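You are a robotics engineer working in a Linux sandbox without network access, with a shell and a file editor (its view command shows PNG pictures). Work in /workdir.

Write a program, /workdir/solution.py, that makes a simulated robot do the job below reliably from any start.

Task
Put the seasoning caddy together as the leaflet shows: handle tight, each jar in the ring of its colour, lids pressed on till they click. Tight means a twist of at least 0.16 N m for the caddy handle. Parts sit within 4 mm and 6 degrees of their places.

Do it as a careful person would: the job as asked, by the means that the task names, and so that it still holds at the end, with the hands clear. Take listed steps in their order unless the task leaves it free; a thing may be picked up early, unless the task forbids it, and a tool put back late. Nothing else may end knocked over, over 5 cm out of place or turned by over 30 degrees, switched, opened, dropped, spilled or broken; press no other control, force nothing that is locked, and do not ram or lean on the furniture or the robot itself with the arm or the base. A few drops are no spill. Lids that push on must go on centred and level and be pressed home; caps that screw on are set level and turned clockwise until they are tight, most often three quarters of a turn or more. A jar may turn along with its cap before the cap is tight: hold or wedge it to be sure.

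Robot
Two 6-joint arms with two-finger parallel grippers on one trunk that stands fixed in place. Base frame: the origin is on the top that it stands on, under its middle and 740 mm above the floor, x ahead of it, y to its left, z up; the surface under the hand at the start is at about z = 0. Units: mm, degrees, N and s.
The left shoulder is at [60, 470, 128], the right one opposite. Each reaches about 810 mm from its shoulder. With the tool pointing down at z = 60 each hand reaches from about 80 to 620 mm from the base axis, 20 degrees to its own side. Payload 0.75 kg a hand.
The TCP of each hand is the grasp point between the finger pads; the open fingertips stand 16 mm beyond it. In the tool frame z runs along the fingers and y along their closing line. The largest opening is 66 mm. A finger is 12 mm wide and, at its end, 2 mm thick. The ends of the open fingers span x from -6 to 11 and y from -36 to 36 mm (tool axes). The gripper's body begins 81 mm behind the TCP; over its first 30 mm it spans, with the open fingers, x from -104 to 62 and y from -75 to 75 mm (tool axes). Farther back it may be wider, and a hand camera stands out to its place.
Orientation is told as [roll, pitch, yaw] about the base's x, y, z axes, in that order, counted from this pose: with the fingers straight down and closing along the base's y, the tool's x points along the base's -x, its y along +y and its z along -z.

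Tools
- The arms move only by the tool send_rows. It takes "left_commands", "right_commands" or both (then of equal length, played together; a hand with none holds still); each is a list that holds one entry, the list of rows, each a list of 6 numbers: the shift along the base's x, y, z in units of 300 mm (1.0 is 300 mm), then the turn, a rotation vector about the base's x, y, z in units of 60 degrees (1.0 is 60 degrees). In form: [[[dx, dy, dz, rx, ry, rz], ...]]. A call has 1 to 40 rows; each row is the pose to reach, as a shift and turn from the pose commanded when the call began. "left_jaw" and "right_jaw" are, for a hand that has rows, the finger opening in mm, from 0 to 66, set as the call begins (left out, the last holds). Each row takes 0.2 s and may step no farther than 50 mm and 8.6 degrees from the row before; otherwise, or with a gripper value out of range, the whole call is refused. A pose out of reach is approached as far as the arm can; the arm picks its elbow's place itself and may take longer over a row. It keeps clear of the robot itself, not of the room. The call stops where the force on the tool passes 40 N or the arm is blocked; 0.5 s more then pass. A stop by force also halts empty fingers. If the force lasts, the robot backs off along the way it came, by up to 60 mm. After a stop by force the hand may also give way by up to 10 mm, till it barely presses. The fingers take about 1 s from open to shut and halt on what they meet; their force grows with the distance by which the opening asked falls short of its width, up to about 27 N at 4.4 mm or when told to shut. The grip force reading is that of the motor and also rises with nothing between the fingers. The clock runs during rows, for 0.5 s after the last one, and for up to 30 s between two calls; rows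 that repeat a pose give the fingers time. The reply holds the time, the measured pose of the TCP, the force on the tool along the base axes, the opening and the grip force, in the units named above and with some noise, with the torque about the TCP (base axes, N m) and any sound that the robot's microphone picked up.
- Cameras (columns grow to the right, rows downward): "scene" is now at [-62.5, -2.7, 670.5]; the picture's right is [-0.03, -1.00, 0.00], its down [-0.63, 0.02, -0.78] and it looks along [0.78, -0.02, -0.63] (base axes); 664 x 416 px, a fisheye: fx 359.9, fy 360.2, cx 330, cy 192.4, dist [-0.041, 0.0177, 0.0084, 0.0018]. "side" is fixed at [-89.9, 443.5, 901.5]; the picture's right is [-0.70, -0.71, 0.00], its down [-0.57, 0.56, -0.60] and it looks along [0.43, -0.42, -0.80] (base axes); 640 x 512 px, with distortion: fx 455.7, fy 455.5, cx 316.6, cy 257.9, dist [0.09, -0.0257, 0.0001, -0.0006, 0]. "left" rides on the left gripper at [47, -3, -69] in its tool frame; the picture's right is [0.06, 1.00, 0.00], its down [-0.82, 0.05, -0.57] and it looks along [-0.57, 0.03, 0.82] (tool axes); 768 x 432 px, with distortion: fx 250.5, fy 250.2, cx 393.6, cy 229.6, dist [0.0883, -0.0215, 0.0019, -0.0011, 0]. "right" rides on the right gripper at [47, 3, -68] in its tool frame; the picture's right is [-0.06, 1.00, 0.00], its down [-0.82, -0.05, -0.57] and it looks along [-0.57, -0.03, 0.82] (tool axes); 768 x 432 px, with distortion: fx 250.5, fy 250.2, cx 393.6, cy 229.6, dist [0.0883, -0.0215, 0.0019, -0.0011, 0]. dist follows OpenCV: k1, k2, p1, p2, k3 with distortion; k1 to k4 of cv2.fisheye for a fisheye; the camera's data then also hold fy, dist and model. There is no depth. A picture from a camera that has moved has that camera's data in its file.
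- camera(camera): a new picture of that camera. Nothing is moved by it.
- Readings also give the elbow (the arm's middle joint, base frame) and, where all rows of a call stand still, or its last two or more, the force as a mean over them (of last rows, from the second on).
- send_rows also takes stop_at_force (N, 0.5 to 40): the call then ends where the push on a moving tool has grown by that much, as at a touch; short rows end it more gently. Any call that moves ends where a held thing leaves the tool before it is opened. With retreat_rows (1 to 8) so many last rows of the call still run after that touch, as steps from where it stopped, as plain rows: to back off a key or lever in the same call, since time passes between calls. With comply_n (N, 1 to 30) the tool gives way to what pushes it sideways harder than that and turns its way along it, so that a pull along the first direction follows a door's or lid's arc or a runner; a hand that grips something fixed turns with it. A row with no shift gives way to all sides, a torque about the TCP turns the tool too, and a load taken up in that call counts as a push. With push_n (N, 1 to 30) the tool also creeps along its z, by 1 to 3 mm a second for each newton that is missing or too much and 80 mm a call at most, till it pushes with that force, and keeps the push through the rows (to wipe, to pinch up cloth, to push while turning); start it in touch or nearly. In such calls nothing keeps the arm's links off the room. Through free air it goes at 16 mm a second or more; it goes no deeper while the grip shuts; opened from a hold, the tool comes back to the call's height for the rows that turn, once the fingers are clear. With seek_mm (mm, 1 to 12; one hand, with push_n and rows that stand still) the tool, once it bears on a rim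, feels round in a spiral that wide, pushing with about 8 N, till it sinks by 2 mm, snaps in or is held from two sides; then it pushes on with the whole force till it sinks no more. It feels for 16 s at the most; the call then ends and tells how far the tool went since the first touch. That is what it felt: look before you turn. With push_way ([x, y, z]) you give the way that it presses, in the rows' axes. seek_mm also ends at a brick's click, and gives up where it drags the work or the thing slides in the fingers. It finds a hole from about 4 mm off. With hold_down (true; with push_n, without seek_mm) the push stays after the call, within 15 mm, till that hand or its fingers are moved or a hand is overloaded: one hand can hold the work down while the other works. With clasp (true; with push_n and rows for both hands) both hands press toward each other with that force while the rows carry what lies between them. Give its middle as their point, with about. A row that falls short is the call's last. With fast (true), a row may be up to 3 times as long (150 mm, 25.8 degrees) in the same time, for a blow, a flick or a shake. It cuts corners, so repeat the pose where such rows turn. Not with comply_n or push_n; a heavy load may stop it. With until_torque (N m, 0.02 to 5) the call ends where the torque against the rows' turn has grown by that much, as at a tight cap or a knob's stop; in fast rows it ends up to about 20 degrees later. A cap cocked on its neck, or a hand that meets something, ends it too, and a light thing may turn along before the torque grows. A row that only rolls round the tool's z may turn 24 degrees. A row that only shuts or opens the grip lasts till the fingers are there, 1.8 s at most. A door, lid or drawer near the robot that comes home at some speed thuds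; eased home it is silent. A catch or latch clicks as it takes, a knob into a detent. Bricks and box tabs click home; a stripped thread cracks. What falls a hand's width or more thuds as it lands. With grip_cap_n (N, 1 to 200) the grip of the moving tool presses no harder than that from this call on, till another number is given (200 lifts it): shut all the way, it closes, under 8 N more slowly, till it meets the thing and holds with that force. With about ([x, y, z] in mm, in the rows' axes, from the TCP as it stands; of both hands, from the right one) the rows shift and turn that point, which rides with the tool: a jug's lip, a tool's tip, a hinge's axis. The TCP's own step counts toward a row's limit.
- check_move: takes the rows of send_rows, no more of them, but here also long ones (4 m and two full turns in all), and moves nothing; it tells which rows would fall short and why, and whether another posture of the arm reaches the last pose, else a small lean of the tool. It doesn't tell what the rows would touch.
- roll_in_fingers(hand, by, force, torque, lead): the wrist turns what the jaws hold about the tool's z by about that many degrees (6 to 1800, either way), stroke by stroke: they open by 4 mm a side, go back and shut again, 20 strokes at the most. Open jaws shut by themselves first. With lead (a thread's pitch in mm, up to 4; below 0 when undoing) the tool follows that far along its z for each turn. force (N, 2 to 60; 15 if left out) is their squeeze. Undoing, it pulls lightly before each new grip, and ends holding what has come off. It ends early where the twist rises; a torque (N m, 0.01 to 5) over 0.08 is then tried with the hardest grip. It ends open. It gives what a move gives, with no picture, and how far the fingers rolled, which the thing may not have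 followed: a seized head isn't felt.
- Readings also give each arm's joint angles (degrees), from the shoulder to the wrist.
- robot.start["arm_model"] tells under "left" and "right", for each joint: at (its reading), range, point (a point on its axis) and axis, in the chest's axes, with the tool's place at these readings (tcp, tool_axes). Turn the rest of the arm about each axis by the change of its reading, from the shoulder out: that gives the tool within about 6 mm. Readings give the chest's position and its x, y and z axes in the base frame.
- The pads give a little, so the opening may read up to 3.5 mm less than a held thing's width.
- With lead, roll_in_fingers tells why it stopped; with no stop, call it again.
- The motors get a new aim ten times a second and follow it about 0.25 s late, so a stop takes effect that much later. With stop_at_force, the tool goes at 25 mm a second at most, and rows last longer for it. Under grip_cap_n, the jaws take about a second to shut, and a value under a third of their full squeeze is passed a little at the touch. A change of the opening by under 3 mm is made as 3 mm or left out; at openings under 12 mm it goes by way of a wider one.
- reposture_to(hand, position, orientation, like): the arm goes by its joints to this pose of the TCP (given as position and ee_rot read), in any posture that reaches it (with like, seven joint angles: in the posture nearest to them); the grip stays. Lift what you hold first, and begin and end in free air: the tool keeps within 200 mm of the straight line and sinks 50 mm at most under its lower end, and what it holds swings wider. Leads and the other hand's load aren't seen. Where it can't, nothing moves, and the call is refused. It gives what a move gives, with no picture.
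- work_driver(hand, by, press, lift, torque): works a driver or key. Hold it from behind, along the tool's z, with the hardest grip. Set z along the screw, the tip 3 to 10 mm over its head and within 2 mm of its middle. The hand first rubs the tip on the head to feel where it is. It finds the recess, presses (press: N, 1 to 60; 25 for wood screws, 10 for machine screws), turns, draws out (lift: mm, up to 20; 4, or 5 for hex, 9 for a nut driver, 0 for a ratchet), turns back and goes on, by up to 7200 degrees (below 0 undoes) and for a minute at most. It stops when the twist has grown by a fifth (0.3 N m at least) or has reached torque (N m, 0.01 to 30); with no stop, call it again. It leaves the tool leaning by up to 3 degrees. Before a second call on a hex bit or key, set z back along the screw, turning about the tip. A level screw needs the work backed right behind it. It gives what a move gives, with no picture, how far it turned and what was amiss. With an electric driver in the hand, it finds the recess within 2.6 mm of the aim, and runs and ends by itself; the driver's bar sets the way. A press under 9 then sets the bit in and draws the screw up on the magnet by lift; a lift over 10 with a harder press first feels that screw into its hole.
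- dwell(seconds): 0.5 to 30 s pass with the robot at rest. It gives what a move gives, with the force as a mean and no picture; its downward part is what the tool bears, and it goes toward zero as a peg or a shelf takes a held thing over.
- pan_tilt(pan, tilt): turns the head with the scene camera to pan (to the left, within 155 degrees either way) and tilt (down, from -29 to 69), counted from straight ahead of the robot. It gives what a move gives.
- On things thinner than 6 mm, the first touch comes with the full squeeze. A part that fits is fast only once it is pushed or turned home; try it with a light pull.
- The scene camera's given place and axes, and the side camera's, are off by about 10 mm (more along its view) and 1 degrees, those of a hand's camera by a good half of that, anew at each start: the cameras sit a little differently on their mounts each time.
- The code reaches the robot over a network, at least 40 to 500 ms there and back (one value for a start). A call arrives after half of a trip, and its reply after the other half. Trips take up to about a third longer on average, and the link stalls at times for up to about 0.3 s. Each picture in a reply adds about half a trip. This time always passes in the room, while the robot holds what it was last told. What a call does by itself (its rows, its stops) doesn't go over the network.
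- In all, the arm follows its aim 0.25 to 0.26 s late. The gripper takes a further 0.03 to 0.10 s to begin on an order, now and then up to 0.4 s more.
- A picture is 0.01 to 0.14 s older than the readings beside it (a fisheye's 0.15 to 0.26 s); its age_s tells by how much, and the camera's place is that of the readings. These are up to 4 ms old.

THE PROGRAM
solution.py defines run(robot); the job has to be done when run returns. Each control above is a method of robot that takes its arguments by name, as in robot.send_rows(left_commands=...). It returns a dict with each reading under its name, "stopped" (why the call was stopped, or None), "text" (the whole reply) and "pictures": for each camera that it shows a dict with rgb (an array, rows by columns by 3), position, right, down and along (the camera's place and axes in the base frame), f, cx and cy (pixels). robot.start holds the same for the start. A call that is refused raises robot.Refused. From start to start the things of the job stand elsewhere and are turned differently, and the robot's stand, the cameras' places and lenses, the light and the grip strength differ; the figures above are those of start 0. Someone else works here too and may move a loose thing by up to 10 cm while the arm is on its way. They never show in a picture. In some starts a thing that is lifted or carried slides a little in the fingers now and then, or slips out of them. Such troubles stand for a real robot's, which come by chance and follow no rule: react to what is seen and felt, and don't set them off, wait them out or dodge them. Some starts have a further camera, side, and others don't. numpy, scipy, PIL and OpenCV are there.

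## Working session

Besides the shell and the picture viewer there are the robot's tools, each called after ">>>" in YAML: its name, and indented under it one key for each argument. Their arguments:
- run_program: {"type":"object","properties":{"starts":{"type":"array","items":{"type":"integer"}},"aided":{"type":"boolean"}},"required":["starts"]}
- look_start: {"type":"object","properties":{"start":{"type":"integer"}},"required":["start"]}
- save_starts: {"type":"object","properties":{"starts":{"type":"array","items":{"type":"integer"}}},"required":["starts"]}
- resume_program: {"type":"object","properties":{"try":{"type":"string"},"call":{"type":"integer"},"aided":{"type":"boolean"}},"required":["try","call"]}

Start 0 reads:
clock: 0.0
left_position: [286.9, 11.3, 212.1]
left_ee_rot: [1.1, 0.6, -0.5]
left_contact_force: [-0.1, -0.4, -0.4]
left_wrist_torque: [0.06, 0.0, 0.0]
left_width: 65.9
left_finger_force: 0.0
left_joint angles: [63.7, 36.6, 0.0, 38.2, 0.1, 106.5, 63.1]
left_elbow: [160.9, 266.9, 333.1]
right_position: [285.0, -210.0, 309.3]
right_ee_rot: [-0.9, 0.7, 0.2]
right_contact_force: [0.1, -0.3, 0.5]
right_wrist_torque: [0.01, 0.01, -0.02]
right_width: 65.9
right_finger_force: 0.1
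right_joint angles: [49.1, -0.1, 0.0, 74.5, 0.0, 106.8, 48.8]
right_elbow: [99.1, -425.9, 428.1]
chest position: [0.2, 0.0, 128.1]
chest axes: [[1.0, 0.0004, 0.0], [-0.0004, 1.0, 0.0], [0.0, 0.0, 1.0]]
head pan, tilt: [-1.6, 38.9]
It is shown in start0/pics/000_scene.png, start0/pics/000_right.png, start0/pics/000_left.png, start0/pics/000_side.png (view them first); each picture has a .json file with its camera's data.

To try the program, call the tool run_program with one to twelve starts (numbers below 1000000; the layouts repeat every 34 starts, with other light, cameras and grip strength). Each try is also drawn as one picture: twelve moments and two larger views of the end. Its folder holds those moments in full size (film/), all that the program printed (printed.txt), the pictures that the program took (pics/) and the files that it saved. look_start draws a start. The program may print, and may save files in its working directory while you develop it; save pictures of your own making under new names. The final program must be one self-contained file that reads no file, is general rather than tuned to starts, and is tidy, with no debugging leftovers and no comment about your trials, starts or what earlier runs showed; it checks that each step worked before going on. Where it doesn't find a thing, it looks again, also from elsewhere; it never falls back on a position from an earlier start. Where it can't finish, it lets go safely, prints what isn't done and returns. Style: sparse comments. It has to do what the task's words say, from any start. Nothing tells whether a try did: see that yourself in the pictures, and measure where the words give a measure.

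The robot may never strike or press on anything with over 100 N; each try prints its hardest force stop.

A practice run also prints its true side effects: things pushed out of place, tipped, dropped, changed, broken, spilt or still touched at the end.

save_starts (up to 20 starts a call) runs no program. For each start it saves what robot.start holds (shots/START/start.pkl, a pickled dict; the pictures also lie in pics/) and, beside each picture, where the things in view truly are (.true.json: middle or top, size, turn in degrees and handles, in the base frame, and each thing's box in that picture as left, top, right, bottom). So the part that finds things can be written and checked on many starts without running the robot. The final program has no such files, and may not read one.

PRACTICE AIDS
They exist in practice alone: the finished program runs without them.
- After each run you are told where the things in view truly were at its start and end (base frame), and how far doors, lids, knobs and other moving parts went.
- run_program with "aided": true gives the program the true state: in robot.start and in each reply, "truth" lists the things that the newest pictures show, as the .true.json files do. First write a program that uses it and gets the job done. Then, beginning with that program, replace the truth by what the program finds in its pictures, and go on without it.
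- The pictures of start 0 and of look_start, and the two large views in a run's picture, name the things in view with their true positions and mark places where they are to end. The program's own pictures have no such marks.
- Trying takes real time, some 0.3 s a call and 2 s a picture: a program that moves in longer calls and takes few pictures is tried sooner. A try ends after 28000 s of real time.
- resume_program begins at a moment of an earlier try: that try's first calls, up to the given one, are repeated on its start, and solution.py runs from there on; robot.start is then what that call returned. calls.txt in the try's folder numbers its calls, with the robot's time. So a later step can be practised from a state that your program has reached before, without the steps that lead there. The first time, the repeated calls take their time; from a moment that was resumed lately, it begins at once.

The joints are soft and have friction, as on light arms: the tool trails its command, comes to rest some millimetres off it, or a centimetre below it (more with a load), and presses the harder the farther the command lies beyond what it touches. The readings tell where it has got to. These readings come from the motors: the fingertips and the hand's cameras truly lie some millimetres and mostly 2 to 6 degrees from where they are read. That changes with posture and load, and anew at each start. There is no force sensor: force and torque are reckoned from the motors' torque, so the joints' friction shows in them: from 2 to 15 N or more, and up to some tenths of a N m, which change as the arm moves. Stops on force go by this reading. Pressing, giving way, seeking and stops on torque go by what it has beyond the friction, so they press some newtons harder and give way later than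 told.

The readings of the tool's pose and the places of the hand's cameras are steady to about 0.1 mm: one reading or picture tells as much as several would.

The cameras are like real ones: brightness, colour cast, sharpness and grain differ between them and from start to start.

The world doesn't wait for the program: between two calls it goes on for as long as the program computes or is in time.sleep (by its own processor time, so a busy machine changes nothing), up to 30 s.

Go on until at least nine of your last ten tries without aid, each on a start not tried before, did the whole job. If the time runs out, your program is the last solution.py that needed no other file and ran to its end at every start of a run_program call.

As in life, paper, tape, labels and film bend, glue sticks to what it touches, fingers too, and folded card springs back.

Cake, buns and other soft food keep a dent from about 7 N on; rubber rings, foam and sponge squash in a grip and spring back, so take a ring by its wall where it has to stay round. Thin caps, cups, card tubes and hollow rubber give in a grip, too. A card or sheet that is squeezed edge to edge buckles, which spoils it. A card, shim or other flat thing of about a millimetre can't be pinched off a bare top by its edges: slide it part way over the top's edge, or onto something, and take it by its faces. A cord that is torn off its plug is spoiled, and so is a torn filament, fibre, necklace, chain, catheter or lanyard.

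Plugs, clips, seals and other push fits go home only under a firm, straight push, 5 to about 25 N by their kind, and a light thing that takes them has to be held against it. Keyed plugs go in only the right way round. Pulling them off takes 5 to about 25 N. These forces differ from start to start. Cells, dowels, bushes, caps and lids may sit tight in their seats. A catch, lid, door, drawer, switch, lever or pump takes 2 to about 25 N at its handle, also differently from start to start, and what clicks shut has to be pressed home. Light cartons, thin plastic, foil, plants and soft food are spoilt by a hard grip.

```bash
cd /workdir; ls -laR . | head -60; for f in start0/pics/*.json; do echo $f; cat $f; echo; done; nproc; free -g; python3 -c "import cv2, scipy, numpy; print(cv2.__version__, scipy.__version__, numpy.__version__)"; python3 --version; pip list 2>/dev/null
```

```text
.:
total 16
drwxr-xr-x  4 agent agent 4096 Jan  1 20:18 .
drwxr-xr-x 22 root  root  4096 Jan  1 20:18 ..
drwxr-xr-x  2 agent agent 4096 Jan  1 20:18 pics
drwxr-xr-x  3 agent agent 4096 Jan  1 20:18 start0

./pics:
total 8
drwxr-xr-x 2 agent agent 4096 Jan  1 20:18 .
drwxr-xr-x 4 agent agent 4096 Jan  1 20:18 ..

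./start0:
total 12
drwxr-xr-x 3 agent agent 4096 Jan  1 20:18 .
drwxr-xr-x 4 agent agent 4096 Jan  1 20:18 ..
drwxr-xr-x 2 agent agent 4096 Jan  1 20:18 pics

./start0/pics:
total 1616
drwxr-xr-x 2 agent agent   4096 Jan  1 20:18 .
drwxr-xr-x 3 agent agent   4096 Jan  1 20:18 ..
-rw-r--r-- 1 agent agent    271 Jan  1  1970 000_left.json
-rw-r--r-- 1 agent agent 404163 Jan  1  1970 000_left.png
-rw-r--r-- 1 agent agent    276 Jan  1  1970 000_right.json
-rw-r--r-- 1 agent agent 392391 Jan  1  1970 000_right.png
-rw-r--r-- 1 agent agent    270 Jan  1  1970 000_scene.json
-rw-r--r-- 1 agent agent 375521 Jan  1  1970 000_scene.png
-rw-r--r-- 1 agent agent    271 Jan  1  1970 000_side.json
-rw-r--r-- 1 agent agent 453459 Jan  1  1970 000_side.png
start0/pics/000_left.json
{"position": [239.8, 8.3, 280.5], "right": [-0.0503, 0.9985, 0.0204], "down": [0.8223, 0.0298, 0.5683], "along": [0.5668, 0.0453, -0.8226], "f": 250.5, "cx": 393.6, "cy": 229.6, "fy": 250.2, "dist": [0.0883, -0.0215, 0.0019, -0.0011, 0], "model": "radial", "age_s": 0.05}
start0/pics/000_right.json
{"position": [237.9, -206.2, 379.2], "right": [0.0555, 0.9983, -0.0156], "down": [0.8233, -0.0369, 0.5665], "along": [0.565, -0.0443, -0.8239], "f": 250.5, "cx": 393.6, "cy": 229.6, "fy": 250.2, "dist": [0.0883, -0.0215, 0.0019, -0.0011, 0], "model": "radial", "age_s": 0.041}
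start0/pics/000_scene.json
{"position": [-62.5, -2.7, 670.5], "right": [-0.0272, -0.9996, 0.0], "down": [-0.6276, 0.0171, -0.7784], "along": [0.7781, -0.0212, -0.6278], "f": 359.9, "cx": 330.0, "cy": 192.4, "fy": 360.2, "dist": [-0.041, 0.0177, 0.0084, 0.0018], "model": "fisheye", "age_s": 0.236}
start0/pics/000_side.json
{"position": [-89.9, 443.5, 901.5], "right": [-0.7033, -0.7109, 0.0], "down": [-0.5695, 0.5634, -0.5986], "along": [0.4256, -0.421, -0.801], "f": 455.7, "cx": 316.6, "cy": 257.9, "fy": 455.5, "dist": [0.09, -0.0257, 0.0001, -0.0006, 0], "model": "radial", "age_s": 0.084}
2
               total        used        free      shared  buff/cache   available
Mem:               3           0           3           0           0           3
Swap:              0           0           0
4.12.0 1.16.1 2.3.5
Python 3.13.15
```

View /workdir/start0/pics/000_scene.png

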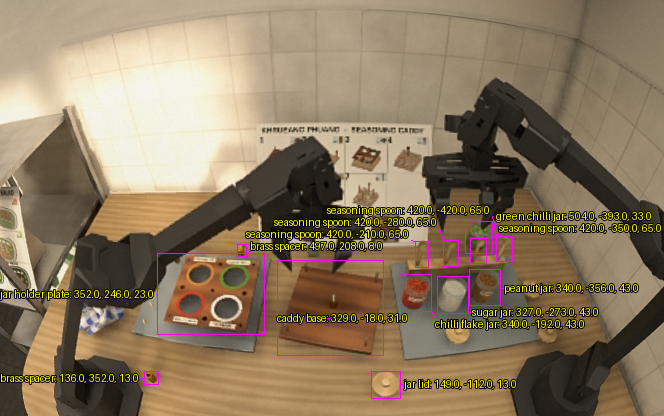

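View /workdir/start0/pics/000_right.png

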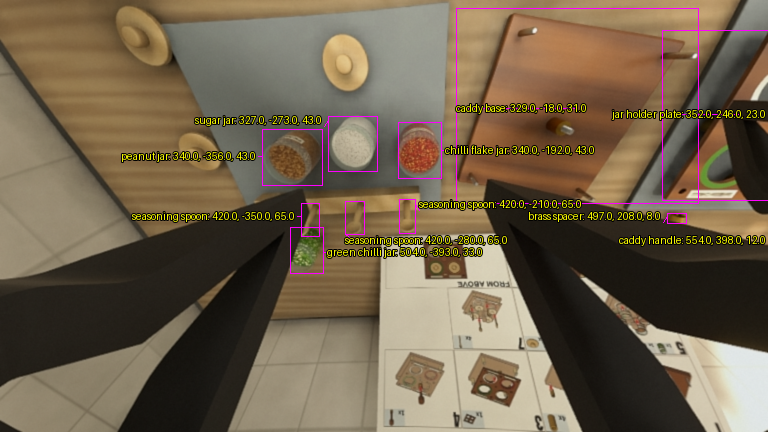

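View /workdir/start0/pics/000_left.png

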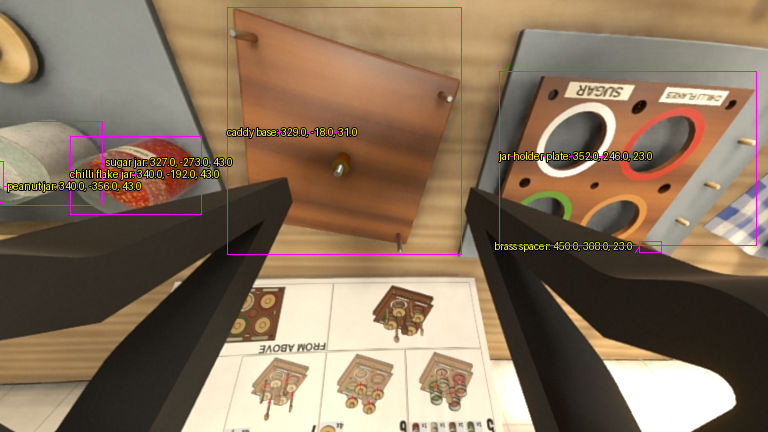

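View /workdir/start0/pics/000_side.png

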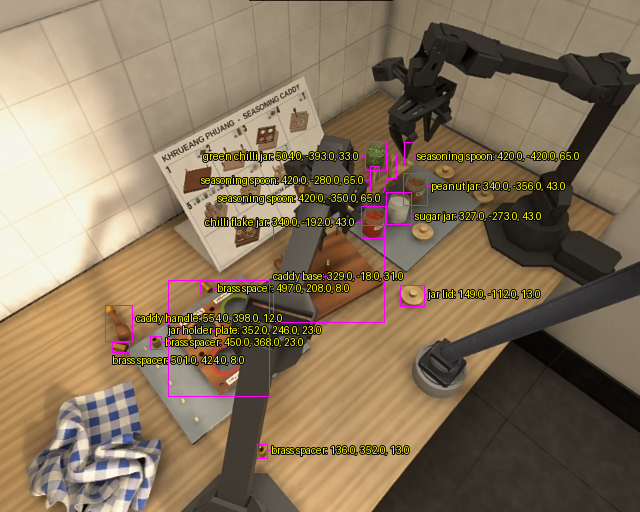

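>>> save_starts:
  starts: [0,1,2,3,4,5,6,7,8,9,10,11,12,13,14,15,16,17,18,19]

```text
shots/0: start.pkl, pics/000_scene.true.json, pics/000_right.true.json, pics/000_left.true.json, pics/000_side.true.json
shots/1: start.pkl, pics/000_scene.true.json, pics/000_right.true.json, pics/000_left.true.json, pics/000_side.true.json
shots/2: start.pkl, pics/000_scene.true.json, pics/000_right.true.json, pics/000_left.true.json, pics/000_side.true.json
shots/3: start.pkl, pics/000_scene.true.json, pics/000_right.true.json, pics/000_left.true.json, pics/000_side.true.json
shots/4: start.pkl, pics/000_scene.true.json, pics/000_right.true.json, pics/000_left.true.json, pics/000_side.true.json
shots/5: start.pkl, pics/000_scene.true.json, pics/000_right.true.json, pics/000_left.true.json, pics/000_side.true.json
shots/6: start.pkl, pics/000_scene.true.json, pics/000_right.true.json, pics/000_left.true.json, pics/000_side.true.json
shots/7: start.pkl, pics/000_scene.true.json, pics/000_right.true.json, pics/000_left.true.json, pics/000_side.true.json
shots/8: start.pkl, pics/000_scene.true.json, pics/000_right.true.json, pics/000_left.true.json, pics/000_side.true.json
shots/9: start.pkl, pics/000_scene.true.json, pics/000_right.true.json, pics/000_left.true.json, pics/000_side.true.json
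shots/10: start.pkl, pics/000_scene.true.json, pics/000_right.true.json, pics/000_left.true.json, pics/000_side.true.json
shots/11: start.pkl, pics/000_scene.true.json, pics/000_right.true.json, pics/000_left.true.json, pics/000_side.true.json
shots/12: start.pkl, pics/000_scene.true.json, pics/000_right.true.json, pics/000_left.true.json, pics/000_side.true.json
shots/13: start.pkl, pics/000_scene.true.json, pics/000_right.true.json, pics/000_left.true.json, pics/000_side.true.json
shots/14: start.pkl, pics/000_scene.true.json, pics/000_right.true.json, pics/000_left.true.json, pics/000_side.true.json
shots/15: start.pkl, pics/000_scene.true.json, pics/000_right.true.json, pics/000_left.true.json, pics/000_side.true.json
shots/16: start.pkl, pics/000_scene.true.json, pics/000_right.true.json, pics/000_left.true.json, pics/000_side.true.json
shots/17: start.pkl, pics/000_scene.true.json, pics/000_right.true.json, pics/000_left.true.json, pics/000_side.true.json
shots/18: start.pkl, pics/000_scene.true.json, pics/000_right.true.json, pics/000_left.true.json, pics/000_side.true.json
shots/19: start.pkl, pics/000_scene.true.json, pics/000_right.true.json, pics/000_left.true.json, pics/000_side.true.json
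```

>>> save_starts:
  starts: [20,21,22,23,24,25,26,27,28,29,30,31,32,33]

```text
shots/20: start.pkl, pics/000_scene.true.json, pics/000_right.true.json, pics/000_left.true.json, pics/000_side.true.json
shots/21: start.pkl, pics/000_scene.true.json, pics/000_right.true.json, pics/000_left.true.json, pics/000_side.true.json
shots/22: start.pkl, pics/000_scene.true.json, pics/000_right.true.json, pics/000_left.true.json, pics/000_side.true.json
shots/23: start.pkl, pics/000_scene.true.json, pics/000_right.true.json, pics/000_left.true.json, pics/000_side.true.json
shots/24: start.pkl, pics/000_scene.true.json, pics/000_right.true.json, pics/000_left.true.json, pics/000_side.true.json
shots/25: start.pkl, pics/000_scene.true.json, pics/000_right.true.json, pics/000_left.true.json, pics/000_side.true.json
shots/26: start.pkl, pics/000_scene.true.json, pics/000_right.true.json, pics/000_left.true.json, pics/000_side.true.json
shots/27: start.pkl, pics/000_scene.true.json, pics/000_right.true.json, pics/000_left.true.json, pics/000_side.true.json
shots/28: start.pkl, pics/000_scene.true.json, pics/000_right.true.json, pics/000_left.true.json, pics/000_side.true.json
shots/29: start.pkl, pics/000_scene.true.json, pics/000_right.true.json, pics/000_left.true.json, pics/000_side.true.json
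shots/30: start.pkl, pics/000_scene.true.json, pics/000_right.true.json, pics/000_left.true.json, pics/000_side.true.json
shots/31: start.pkl, pics/000_scene.true.json, pics/000_right.true.json, pics/000_left.true.json, pics/000_side.true.json
shots/32: start.pkl, pics/000_scene.true.json, pics/000_right.true.json, pics/000_left.true.json, pics/000_side.true.json
shots/33: start.pkl, pics/000_scene.true.json, pics/000_right.true.json, pics/000_left.true.json, pics/000_side.true.json
```

```bash
cd /workdir; ls -la shots/0 shots/0/pics; cat shots/0/pics/000_scene.true.json; echo; python3 -c "
import pickle
d=pickle.load(open('shots/0/start.pkl','rb'))
for k,v in d.items():
    if k=='pictures':
        for c,p in v.items(): print(c,{a:(b if a!='rgb' else b.shape) for a,b in p.items()})
    else: print(k,':',v)
"
```

```text
shots/0:
total 3732
drwxr-xr-x  3 agent agent    4096 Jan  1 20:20 .
drwxr-xr-x 36 agent agent    4096 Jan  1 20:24 ..
drwxr-xr-x  2 agent agent    4096 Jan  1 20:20 pics
-rw-r--r--  1 agent agent 3807879 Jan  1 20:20 start.pkl

shots/0/pics:
total 1652
drwxr-xr-x 2 agent agent   4096 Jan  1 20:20 .
drwxr-xr-x 3 agent agent   4096 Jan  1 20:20 ..
-rw-r--r-- 1 agent agent    271 Jan  1  1970 000_left.json
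-rw-r--r-- 1 agent agent 422544 Jan  1  1970 000_left.png
-rw-r--r-- 1 agent agent   2441 Jan  1  1970 000_left.true.json
-rw-r--r-- 1 agent agent    276 Jan  1  1970 000_right.json
-rw-r--r-- 1 agent agent 395577 Jan  1  1970 000_right.png
-rw-r--r-- 1 agent agent   2589 Jan  1  1970 000_right.true.json
-rw-r--r-- 1 agent agent    270 Jan  1  1970 000_scene.json
-rw-r--r-- 1 agent agent 373442 Jan  1  1970 000_scene.png
-rw-r--r-- 1 agent agent   2650 Jan  1  1970 000_scene.true.json
-rw-r--r-- 1 agent agent    271 Jan  1  1970 000_side.json
-rw-r--r-- 1 agent agent 448897 Jan  1  1970 000_side.png
-rw-r--r-- 1 agent agent   2708 Jan  1  1970 000_side.true.json
{"time_s": 0.0, "things": [{"name": "caddy base", "centre": [329.0, -18.0, 31.0], "size": [190.0, 190.0, 62.0], "yaw": -103.0, "tilt": 0, "foot_top_z": [0.0, 62.0], "box": [277, 260, 383, 355]}, {"name": "brass spacer", "centre": [136.0, 352.0, 13.0], "size": [16.0, 15.0, 26.0], "yaw": -115.0, "tilt": 0, "foot_top_z": [0.0, 26.0], "box": [144, 371, 158, 384]}, {"name": "brass spacer", "centre": [497.0, 208.0, 8.0], "size": [16.0, 15.0, 26.0], "yaw": -92.0, "tilt": 90, "foot_top_z": [0.0, 15.0], "box": [237, 244, 246, 256]}, {"name": "brass spacer", "centre": [501.0, 424.0, 8.0], "size": [16.0, 15.0, 26.0], "yaw": -59.0, "tilt": 90, "foot_top_z": [-3.0, 18.0]}, {"name": "brass spacer", "centre": [450.0, 368.0, 23.0], "size": [16.0, 15.0, 26.0], "yaw": 4.0, "tilt": 0, "foot_top_z": [10.0, 36.0]}, {"name": "jar holder plate", "centre": [352.0, 246.0, 23.0], "size": [186.0, 186.0, 26.0], "yaw": -93.0, "tilt": 0, "foot_top_z": [10.0, 36.0], "box": [157, 253, 264, 334]}, {"name": "chilli flake jar", "centre": [340.0, -192.0, 43.0], "size": [53.0, 53.0, 66.0], "yaw": -90.0, "tilt": 0, "foot_top_z": [10.0, 76.0], "box":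 [401, 274, 431, 311]}, {"name": "seasoning spoon", "centre": [420.0, -210.0, 65.0], "size": [21.0, 9.0, 110.0], "yaw": -90.0, "tilt": 0, "foot_top_z": [10.0, 120.0], "box": [415, 241, 428, 267]}, {"name": "sugar jar", "centre": [327.0, -273.0, 43.0], "size": [53.0, 53.0, 66.0], "yaw": 36.0, "tilt": 0, "foot_top_z": [10.0, 76.0], "box": [437, 276, 468, 313]}, {"name": "seasoning spoon", "centre": [420.0, -280.0, 65.0], "size": [21.0, 9.0, 110.0], "yaw": -90.0, "tilt": 0, "foot_top_z": [10.0, 120.0], "box": [443, 240, 458, 266]}, {"name": "peanut jar", "centre": [340.0, -356.0, 43.0], "size": [53.0, 53.0, 66.0], "yaw": -90.0, "tilt": 0, "foot_top_z": [10.0, 76.0], "box": [469, 268, 500, 305]}, {"name": "seasoning spoon", "centre": [420.0, -350.0, 65.0], "size": [21.0, 9.0, 110.0], "yaw": -90.0, "tilt": 0, "foot_top_z": [10.0, 120.0], "box": [470, 238, 486, 263]}, {"name": "green chilli jar", "centre": [504.0, -393.0, 33.0], "size": [53.0, 53.0, 66.0], "yaw": 79.0, "tilt": 0, "foot_top_z": [0.0, 66.0], "box": [465, 221, 492, 253]}, {"name": "seasoning spoon", "centre": [420.0, -420.0, 65.0], "size": [21.0, 9.0, 110.0], "yaw": -90.0, "tilt": 0, "foot_top_z": [10.0, 120.0], "box": [496, 236, 512, 261]}, {"name": "caddy handle", "centre": [554.0, 398.0, 12.0], "size": [28.0, 28.0, 94.0], "yaw": 71.0, "tilt": 85, "foot_top_z": [-10.0, 34.0]}, {"name": "jar lid", "centre": [149.0, -112.0, 13.0], "size": [53.0, 53.0, 26.0], "yaw": 25.0, "tilt": 0, "foot_top_z": [0.0, 26.0], "box": [371, 371, 400, 398]}]}
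stopped : None
text : clock: 0.0
left_position: [286.9, 11.3, 212.1]
left_ee_rot: [1.1, 0.6, -0.5]
left_contact_force: [-0.1, -0.4, -0.4]
left_wrist_torque: [0.06, 0.0, 0.0]
left_width: 65.9
left_finger_force: 0.0
left_joint angles: [63.7, 36.6, 0.0, 38.2, 0.1, 106.5, 63.1]
left_elbow: [160.9, 266.9, 333.1]
right_position: [285.0, -210.0, 309.3]
right_ee_rot: [-0.9, 0.7, 0.2]
right_contact_force: [0.1, -0.3, 0.5]
right_wrist_torque: [0.01, 0.01, -0.02]
right_width: 65.9
right_finger_force: 0.1
right_joint angles: [49.1, -0.1, 0.0, 74.5, 0.0, 106.8, 48.8]
right_elbow: [99.1, -425.9, 428.1]
chest position: [0.2, 0.0, 128.1]
chest axes: [[1.0, 0.0004, 0.0], [-0.0004, 1.0, 0.0], [0.0, 0.0, 1.0]]
head pan, tilt: [-1.6, 38.9]
clock : 0.0
left_position : [286.9, 11.3, 212.1]
left_ee_rot : [1.1, 0.6, -0.5]
left_contact_force : [-0.1, -0.4, -0.4]
left_wrist_torque : [0.06, 0.0, 0.0]
left_width : 65.9
left_finger_force : 0.0
left_joint angles : [63.7, 36.6, 0.0, 38.2, 0.1, 106.5, 63.1]
left_elbow : [160.9, 266.9, 333.1]
right_position : [285.0, -210.0, 309.3]
right_ee_rot : [-0.9, 0.7, 0.2]
right_contact_force : [0.1, -0.3, 0.5]
right_wrist_torque : [0.01, 0.01, -0.02]
right_width : 65.9
right_finger_force : 0.1
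right_joint angles : [49.1, -0.1, 0.0, 74.5, 0.0, 106.8, 48.8]
right_elbow : [99.1, -425.9, 428.1]
chest position : [0.2, 0.0, 128.1]
chest axes : [[1.0, 0.0004, 0.0], [-0.0004, 1.0, 0.0], [0.0, 0.0, 1.0]]
head pan, tilt : [-1.6, 38.9]
scene {'position': array([-62.5,  -2.7, 670.5]), 'right': array([-0.0272, -0.9996,  0.    ]), 'down': array([-0.6276,  0.0171, -0.7784]), 'along': array([ 0.7781, -0.0212, -0.6278]), 'f': 359.9, 'cx': 330.0, 'cy': 192.4, 'fy': 360.2, 'dist': array([-0.041 ,  0.0177,  0.0084,  0.0018]), 'model': 'fisheye', 'age_s': 0.236, 'rgb': (416, 664, 3)}
right {'position': array([ 237.9, -206.2,  379.2]), 'right': array([ 0.0555,  0.9983, -0.0156]), 'down': array([ 0.8233, -0.0369,  0.5665]), 'along': array([ 0.565 , -0.0443, -0.8239]), 'f': 250.5, 'cx': 393.6, 'cy': 229.6, 'fy': 250.2, 'dist': array([ 0.0883, -0.0215,  0.0019, -0.0011,  0.    ]), 'model': 'radial', 'age_s': 0.041, 'rgb': (432, 768, 3)}
left {'position': array([239.8,   8.3, 280.5]), 'right': array([-0.0503,  0.9985,  0.0204]), 'down': array([0.8223, 0.0298, 0.5683]), 'along': array([ 0.5668,  0.0453, -0.8226]), 'f': 250.5, 'cx': 393.6, 'cy': 229.6, 'fy': 250.2, 'dist': array([ 0.0883, -0.0215,  0.0019, -0.0011,  0.    ]), 'model': 'radial', 'age_s': 0.05, 'rgb': (432, 768, 3)}
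side {'position': array([-89.9, 443.5, 901.5]), 'right': array([-0.7033, -0.7109,  0.    ]), 'down': array([-0.5695,  0.5634, -0.5986]), 'along': array([ 0.4256, -0.421 , -0.801 ]), 'f': 455.7, 'cx': 316.6, 'cy': 257.9, 'fy': 455.5, 'dist': array([ 0.09  , -0.0257,  0.0001, -0.0006,  0.    ]), 'model': 'radial', 'age_s': 0.084, 'rgb': (512, 640, 3)}
arm_model : {'left': {'at': [63.65, 36.63, 0.0, 38.21, 0.1, 106.48, 63.08], 'range': [[-175.0, 175.0], [-104.0, 70.0], [0.0, 0.0], [2.0, 178.0], [-175.0, 175.0], [-105.0, 126.0], [-175.0, 175.0]], 'point': [[60.0, 470.0, -48.0], [60.0, 470.0, 0.0], [60.0, 470.0, 0.0], [160.6, 266.8, 205.3], [246.3, 93.8, 257.6], [289.1, 7.3, 283.7], [287.9, 9.4, 179.0]], 'axis': [[0.0, 0.0, -1.0], [0.8961, 0.4438, 0.0], [0.0, 0.0, 0.0], [0.8961, 0.4438, 0.0], [-0.4283, 0.8649, -0.2616], [0.8963, 0.4434, -0.0017], [0.0117, -0.0199, 0.9997]], 'slides': [False, False, False, False, False, False, False], 'tcp': [286.9, 11.3, 84.0], 'tool_axes': [[-0.9999, 0.0096, 0.0111], [0.0098, 0.9998, 0.0198], [-0.0109, 0.0199, -0.9997]]}, 'right': {'at': [49.12, -0.15, 0.0, 74.5, 0.0, 106.81, 48.85], 'range': [[-175.0, 175.0], [-104.0, 70.0], [0.0, 0.0], [2.0, 178.0], [-175.0, 175.0], [-105.0, 126.0], [-175.0, 175.0]], 'point': [[60.0, -470.0, -48.0], [60.0, -470.0, 0.0], [60.0, -470.0, 0.0], [98.5, -425.6, 300.2], [224.5, -280.0, 354.1], [287.6, -207.1, 381.1], [286.2, -208.8, 276.4]], 'axis': [[0.0, 0.0, 1.0], [-0.756, 0.6545, 0.0], [0.0, 0.0, 0.0], [-0.756, 0.6545, 0.0], [0.6303, 0.728, 0.2696], [-0.756, 0.6545, 0.0], [-0.0134, -0.0154, -0.9998]], 'slides': [False, False, False, False, False, False, False], 'tcp': [285.0, -210.2, 181.4], 'tool_axes': [[-0.9999, -0.0038, 0.0126], [-0.004, 0.9999, -0.0154], [-0.0126, -0.0154, -0.9998]]}}
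```

```bash
cd /workdir; mkdir -p view; cat > /workdir/mk.py <<'E'
import cv2,numpy as np,sys
def sheet(files,out,cols,scale=1.0):
    ims=[cv2.imread(f) for f in files]
    ims=[cv2.resize(i,None,fx=scale,fy=scale,interpolation=cv2.INTER_AREA if scale<1 else cv2.INTER_CUBIC) for i in ims]
    h=max(i.shape[0] for i in ims);w=max(i.shape[1] for i in ims)
    rows=(len(ims)+cols-1)//cols
    S=np.zeros((h*rows,w*cols,3),np.uint8)
    for k,i in enumerate(ims):
        S[k//cols*h:k//cols*h+i.shape[0],k%cols*w:k%cols*w+i.shape[1]]=i
        cv2.putText(S,'/'.join(files[k].split('/')[-3::2]),(k%cols*w+4,k//cols*h+14),0,0.45,(0,255,255),1)
    cv2.imwrite(out,S)
if __name__=='__main__':
    sheet(sys.argv[4:],sys.argv[1],int(sys.argv[2]),float(sys.argv[3]))
E
python3 mk.py view/a.png 3 1 $(for i in 0 1 2 3 4 5 6 7 8; do echo shots/$i/pics/000_scene.png; done)
python3 mk.py view/b.png 2 1.3 shots/0/pics/000_left.png shots/0/pics/000_right.png shots/0/pics/000_side.png shots/0/pics/000_scene.png
python3 - <<'E'
import json,glob
for s in range(34):
    th={}
    for f in glob.glob(f'shots/{s}/pics/*.true.json'):
        for t in json.load(open(f))['things']:
            th[(t['name'],tuple(t['centre']))]=t
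    if s<4:
        print('---',s)
        for k in sorted(th): 
            t=th[k]; print({a:b for a,b in t.items() if a!='box'})
E
```

```text
--- 0
{'name': 'brass spacer', 'centre': [136.0, 352.0, 13.0], 'size': [16.0, 15.0, 26.0], 'yaw': -115.0, 'tilt': 0, 'foot_top_z': [0.0, 26.0]}
{'name': 'brass spacer', 'centre': [450.0, 368.0, 23.0], 'size': [16.0, 15.0, 26.0], 'yaw': 4.0, 'tilt': 0, 'foot_top_z': [10.0, 36.0]}
{'name': 'brass spacer', 'centre': [497.0, 208.0, 8.0], 'size': [16.0, 15.0, 26.0], 'yaw': -92.0, 'tilt': 90, 'foot_top_z': [0.0, 15.0]}
{'name': 'brass spacer', 'centre': [501.0, 424.0, 8.0], 'size': [16.0, 15.0, 26.0], 'yaw': -59.0, 'tilt': 90, 'foot_top_z': [-3.0, 18.0]}
{'name': 'caddy base', 'centre': [329.0, -18.0, 31.0], 'size': [190.0, 190.0, 62.0], 'yaw': -103.0, 'tilt': 0, 'foot_top_z': [0.0, 62.0]}
{'name': 'caddy handle', 'centre': [554.0, 398.0, 12.0], 'size': [28.0, 28.0, 94.0], 'yaw': 71.0, 'tilt': 85, 'foot_top_z': [-10.0, 34.0]}
{'name': 'chilli flake jar', 'centre': [340.0, -192.0, 43.0], 'size': [53.0, 53.0, 66.0], 'yaw': -90.0, 'tilt': 0, 'foot_top_z': [10.0, 76.0]}
{'name': 'green chilli jar', 'centre': [504.0, -393.0, 33.0], 'size': [53.0, 53.0, 66.0], 'yaw': 79.0, 'tilt': 0, 'foot_top_z': [0.0, 66.0]}
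{'name': 'jar holder plate', 'centre': [352.0, 246.0, 23.0], 'size': [186.0, 186.0, 26.0], 'yaw': -93.0, 'tilt': 0, 'foot_top_z': [10.0, 36.0]}
{'name': 'jar lid', 'centre': [149.0, -112.0, 13.0], 'size': [53.0, 53.0, 26.0], 'yaw': 25.0, 'tilt': 0, 'foot_top_z': [0.0, 26.0]}
{'name': 'peanut jar', 'centre': [340.0, -356.0, 43.0], 'size': [53.0, 53.0, 66.0], 'yaw': -90.0, 'tilt': 0, 'foot_top_z': [10.0, 76.0]}
{'name': 'seasoning spoon', 'centre': [420.0, -420.0, 65.0], 'size': [21.0, 9.0, 110.0], 'yaw': -90.0, 'tilt': 0, 'foot_top_z': [10.0, 120.0]}
{'name': 'seasoning spoon', 'centre': [420.0, -350.0, 65.0], 'size': [21.0, 9.0, 110.0], 'yaw': -90.0, 'tilt': 0, 'foot_top_z': [10.0, 120.0]}
{'name': 'seasoning spoon', 'centre': [420.0, -280.0, 65.0], 'size': [21.0, 9.0, 110.0], 'yaw': -90.0, 'tilt': 0, 'foot_top_z': [10.0, 120.0]}
{'name': 'seasoning spoon', 'centre': [420.0, -210.0, 65.0], 'size': [21.0, 9.0, 110.0], 'yaw': -90.0, 'tilt': 0, 'foot_top_z': [10.0, 120.0]}
{'name': 'sugar jar', 'centre': [327.0, -273.0, 43.0], 'size': [53.0, 53.0, 66.0], 'yaw': 36.0, 'tilt': 0, 'foot_top_z': [10.0, 76.0]}
--- 1
{'name': 'brass spacer', 'centre': [181.0, 233.0, 8.0], 'size': [16.0, 15.0, 26.0], 'yaw': 100.0, 'tilt': 90, 'foot_top_z': [-2.0, 18.0]}
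{'name': 'brass spacer', 'centre': [217.0, 38.0, 23.0], 'size': [16.0, 15.0, 26.0], 'yaw': 118.0, 'tilt': 0, 'foot_top_z': [10.0, 36.0]}
{'name': 'brass spacer', 'centre': [449.0, 300.0, 23.0], 'size': [16.0, 15.0, 26.0], 'yaw': -169.0, 'tilt': 0, 'foot_top_z': [10.0, 36.0]}
{'name': 'brass spacer', 'centre': [514.0, 283.0, 13.0], 'size': [16.0, 15.0, 26.0], 'yaw': -101.0, 'tilt': 0, 'foot_top_z': [0.0, 26.0]}
{'name': 'caddy base', 'centre': [313.0, -115.0, 31.0], 'size': [190.0, 190.0, 62.0], 'yaw': -94.0, 'tilt': 0, 'foot_top_z': [0.0, 62.0]}
{'name': 'caddy handle', 'centre': [149.0, 317.0, 12.0], 'size': [28.0, 28.0, 94.0], 'yaw': 49.0, 'tilt': 85, 'foot_top_z': [-10.0, 34.0]}
{'name': 'chilli flake jar', 'centre': [164.0, -43.0, 33.0], 'size': [53.0, 53.0, 66.0], 'yaw': -175.0, 'tilt': 0, 'foot_top_z': [0.0, 66.0]}
{'name': 'green chilli jar', 'centre': [202.0, -618.0, 33.0], 'size': [53.0, 53.0, 66.0], 'yaw': 20.0, 'tilt': 0, 'foot_top_z': [0.0, 66.0]}
{'name': 'jar holder plate', 'centre': [367.0, 122.0, 23.0], 'size': [186.0, 186.0, 26.0], 'yaw': 14.0, 'tilt': 0, 'foot_top_z': [10.0, 36.0]}
{'name': 'jar lid', 'centre': [315.0, -294.0, 23.0], 'size': [53.0, 53.0, 26.0], 'yaw': 144.0, 'tilt': 0, 'foot_top_z': [10.0, 36.0]}
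{'name': 'peanut jar', 'centre': [340.0, -456.0, 43.0], 'size': [53.0, 53.0, 66.0], 'yaw': -90.0, 'tilt': 0, 'foot_top_z': [10.0, 76.0]}
{'name': 'seasoning spoon', 'centre': [420.0, -520.0, 65.0], 'size': [21.0, 9.0, 110.0], 'yaw': -90.0, 'tilt': 0, 'foot_top_z': [10.0, 120.0]}
{'name': 'seasoning spoon', 'centre': [420.0, -450.0, 65.0], 'size': [21.0, 9.0, 110.0], 'yaw': -90.0, 'tilt': 0, 'foot_top_z': [10.0, 120.0]}
{'name': 'seasoning spoon', 'centre': [420.0, -380.0, 65.0], 'size': [21.0, 9.0, 110.0], 'yaw': -90.0, 'tilt': 0, 'foot_top_z': [10.0, 120.0]}
{'name': 'seasoning spoon', 'centre': [420.0, -310.0, 65.0], 'size': [21.0, 9.0, 110.0], 'yaw': -90.0, 'tilt': 0, 'foot_top_z': [10.0, 120.0]}
{'name': 'sugar jar', 'centre': [340.0, -374.0, 43.0], 'size': [53.0, 53.0, 66.0], 'yaw': -90.0, 'tilt': 0, 'foot_top_z': [10.0, 76.0]}
--- 2
{'name': 'brass spacer', 'centre': [159.0, 315.0, 13.0], 'size': [16.0, 15.0, 26.0], 'yaw': -58.0, 'tilt': 0, 'foot_top_z': [0.0, 26.0]}
{'name': 'brass spacer', 'centre': [161.0, 20.0, 13.0], 'size': [16.0, 15.0, 26.0], 'yaw': 18.0, 'tilt': 0, 'foot_top_z': [0.0, 26.0]}
{'name': 'brass spacer', 'centre': [212.0, -22.0, 8.0], 'size': [16.0, 15.0, 26.0], 'yaw': -1.0, 'tilt': 90, 'foot_top_z': [-2.0, 18.0]}
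{'name': 'brass spacer', 'centre': [229.0, 233.0, 23.0], 'size': [16.0, 15.0, 26.0], 'yaw': 41.0, 'tilt': 0, 'foot_top_z': [10.0, 36.0]}
{'name': 'caddy base', 'centre': [259.0, -134.0, 31.0], 'size': [190.0, 190.0, 62.0], 'yaw': -92.0, 'tilt': 0, 'foot_top_z': [0.0, 62.0]}
{'name': 'caddy handle', 'centre': [511.0, 241.0, 12.0], 'size': [28.0, 28.0, 94.0], 'yaw': 45.0, 'tilt': 85, 'foot_top_z': [-10.0, 34.0]}
{'name': 'chilli flake jar', 'centre': [500.0, -430.0, 33.0], 'size': [53.0, 53.0, 66.0], 'yaw': 58.0, 'tilt': 0, 'foot_top_z': [0.0, 66.0]}
{'name': 'green chilli jar', 'centre': [264.0, -633.0, 33.0], 'size': [53.0, 53.0, 66.0], 'yaw': 106.0, 'tilt': 0, 'foot_top_z': [0.0, 66.0]}
{'name': 'jar holder plate', 'centre': [325.0, 110.0, 23.0], 'size': [186.0, 186.0, 26.0], 'yaw': -90.0, 'tilt': 0, 'foot_top_z': [10.0, 36.0]}
{'name': 'jar lid', 'centre': [177.0, -285.0, 15.0], 'size': [53.0, 53.0, 26.0], 'yaw': -121.0, 'tilt': 5, 'foot_top_z': [-2.0, 31.0]}
{'name': 'peanut jar', 'centre': [340.0, -456.0, 43.0], 'size': [53.0, 53.0, 66.0], 'yaw': -90.0, 'tilt': 0, 'foot_top_z': [10.0, 76.0]}
{'name': 'seasoning spoon', 'centre': [420.0, -520.0, 65.0], 'size': [21.0, 9.0, 110.0], 'yaw': -90.0, 'tilt': 0, 'foot_top_z': [10.0, 120.0]}
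{'name': 'seasoning spoon', 'centre': [420.0, -450.0, 65.0], 'size': [21.0, 9.0, 110.0], 'yaw': -90.0, 'tilt': 0, 'foot_top_z': [10.0, 120.0]}
{'name': 'seasoning spoon', 'centre': [420.0, -380.0, 65.0], 'size': [21.0, 9.0, 110.0], 'yaw': -90.0, 'tilt': 0, 'foot_top_z': [10.0, 120.0]}
{'name': 'seasoning spoon', 'centre': [420.0, -310.0, 65.0], 'size': [21.0, 9.0, 110.0], 'yaw': -90.0, 'tilt': 0, 'foot_top_z': [10.0, 120.0]}
{'name': 'sugar jar', 'centre': [358.0, -368.0, 43.0], 'size': [53.0, 53.0, 66.0], 'yaw': 30.0, 'tilt': 0, 'foot_top_z': [10.0, 76.0]}
--- 3
{'name': 'brass spacer', 'centre': [230.0, 410.0, 23.0], 'size': [16.0, 15.0, 26.0], 'yaw': 90.0, 'tilt': 0, 'foot_top_z': [10.0, 36.0]}
{'name': 'brass spacer', 'centre': [371.0, 456.0, 13.0], 'size': [16.0, 15.0, 26.0], 'yaw': 1.0, 'tilt': 0, 'foot_top_z': [0.0, 26.0]}
{'name': 'brass spacer', 'centre': [495.0, 301.0, 13.0], 'size': [16.0, 15.0, 26.0], 'yaw': -51.0, 'tilt': 0, 'foot_top_z': [0.0, 26.0]}
{'name': 'brass spacer', 'centre': [508.0, 380.0, 13.0], 'size': [16.0, 15.0, 26.0], 'yaw': 49.0, 'tilt': 0, 'foot_top_z': [0.0, 26.0]}
{'name': 'caddy base', 'centre': [299.0, 25.0, 31.0], 'size': [190.0, 190.0, 62.0], 'yaw': -85.0, 'tilt': 0, 'foot_top_z': [0.0, 62.0]}
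{'name': 'caddy handle', 'centre': [459.0, 322.0, 19.0], 'size': [28.0, 28.0, 94.0], 'yaw': -6.0, 'tilt': 78, 'foot_top_z': [-5.0, 43.0]}
{'name': 'chilli flake jar', 'centre': [297.0, -131.0, 43.0], 'size': [53.0, 53.0, 66.0], 'yaw': 12.0, 'tilt': 0, 'foot_top_z': [10.0, 76.0]}
{'name': 'green chilli jar', 'centre': [373.0, -324.0, 43.0], 'size': [53.0, 53.0, 66.0], 'yaw': -84.0, 'tilt': 0, 'foot_top_z': [10.0, 76.0]}
{'name': 'jar holder plate', 'centre': [279.0, 268.0, 23.0], 'size': [186.0, 186.0, 26.0], 'yaw': 110.0, 'tilt': 0, 'foot_top_z': [10.0, 36.0]}
{'name': 'jar lid', 'centre': [192.0, -136.0, 21.0], 'size': [53.0, 53.0, 26.0], 'yaw': -60.0, 'tilt': 27, 'foot_top_z': [-8.0, 49.0]}
{'name': 'peanut jar', 'centre': [283.0, -313.0, 43.0], 'size': [53.0, 53.0, 66.0], 'yaw': 175.0, 'tilt': 0, 'foot_top_z': [10.0, 76.0]}
{'name': 'seasoning spoon', 'centre': [420.0, -370.0, 65.0], 'size': [21.0, 9.0, 110.0], 'yaw': -90.0, 'tilt': 0, 'foot_top_z': [10.0, 120.0]}
{'name': 'seasoning spoon', 'centre': [420.0, -300.0, 65.0], 'size': [21.0, 9.0, 110.0], 'yaw': -90.0, 'tilt': 0, 'foot_top_z': [10.0, 120.0]}
{'name': 'seasoning spoon', 'centre': [420.0, -230.0, 65.0], 'size': [21.0, 9.0, 110.0], 'yaw': -90.0, 'tilt': 0, 'foot_top_z': [10.0, 120.0]}
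{'name': 'seasoning spoon', 'centre': [420.0, -160.0, 65.0], 'size': [21.0, 9.0, 110.0], 'yaw': -90.0, 'tilt': 0, 'foot_top_z': [10.0, 120.0]}
{'name': 'sugar jar', 'centre': [320.0, -215.0, 43.0], 'size': [53.0, 53.0, 66.0], 'yaw': 115.0, 'tilt': 0, 'foot_top_z': [10.0, 76.0]}
```

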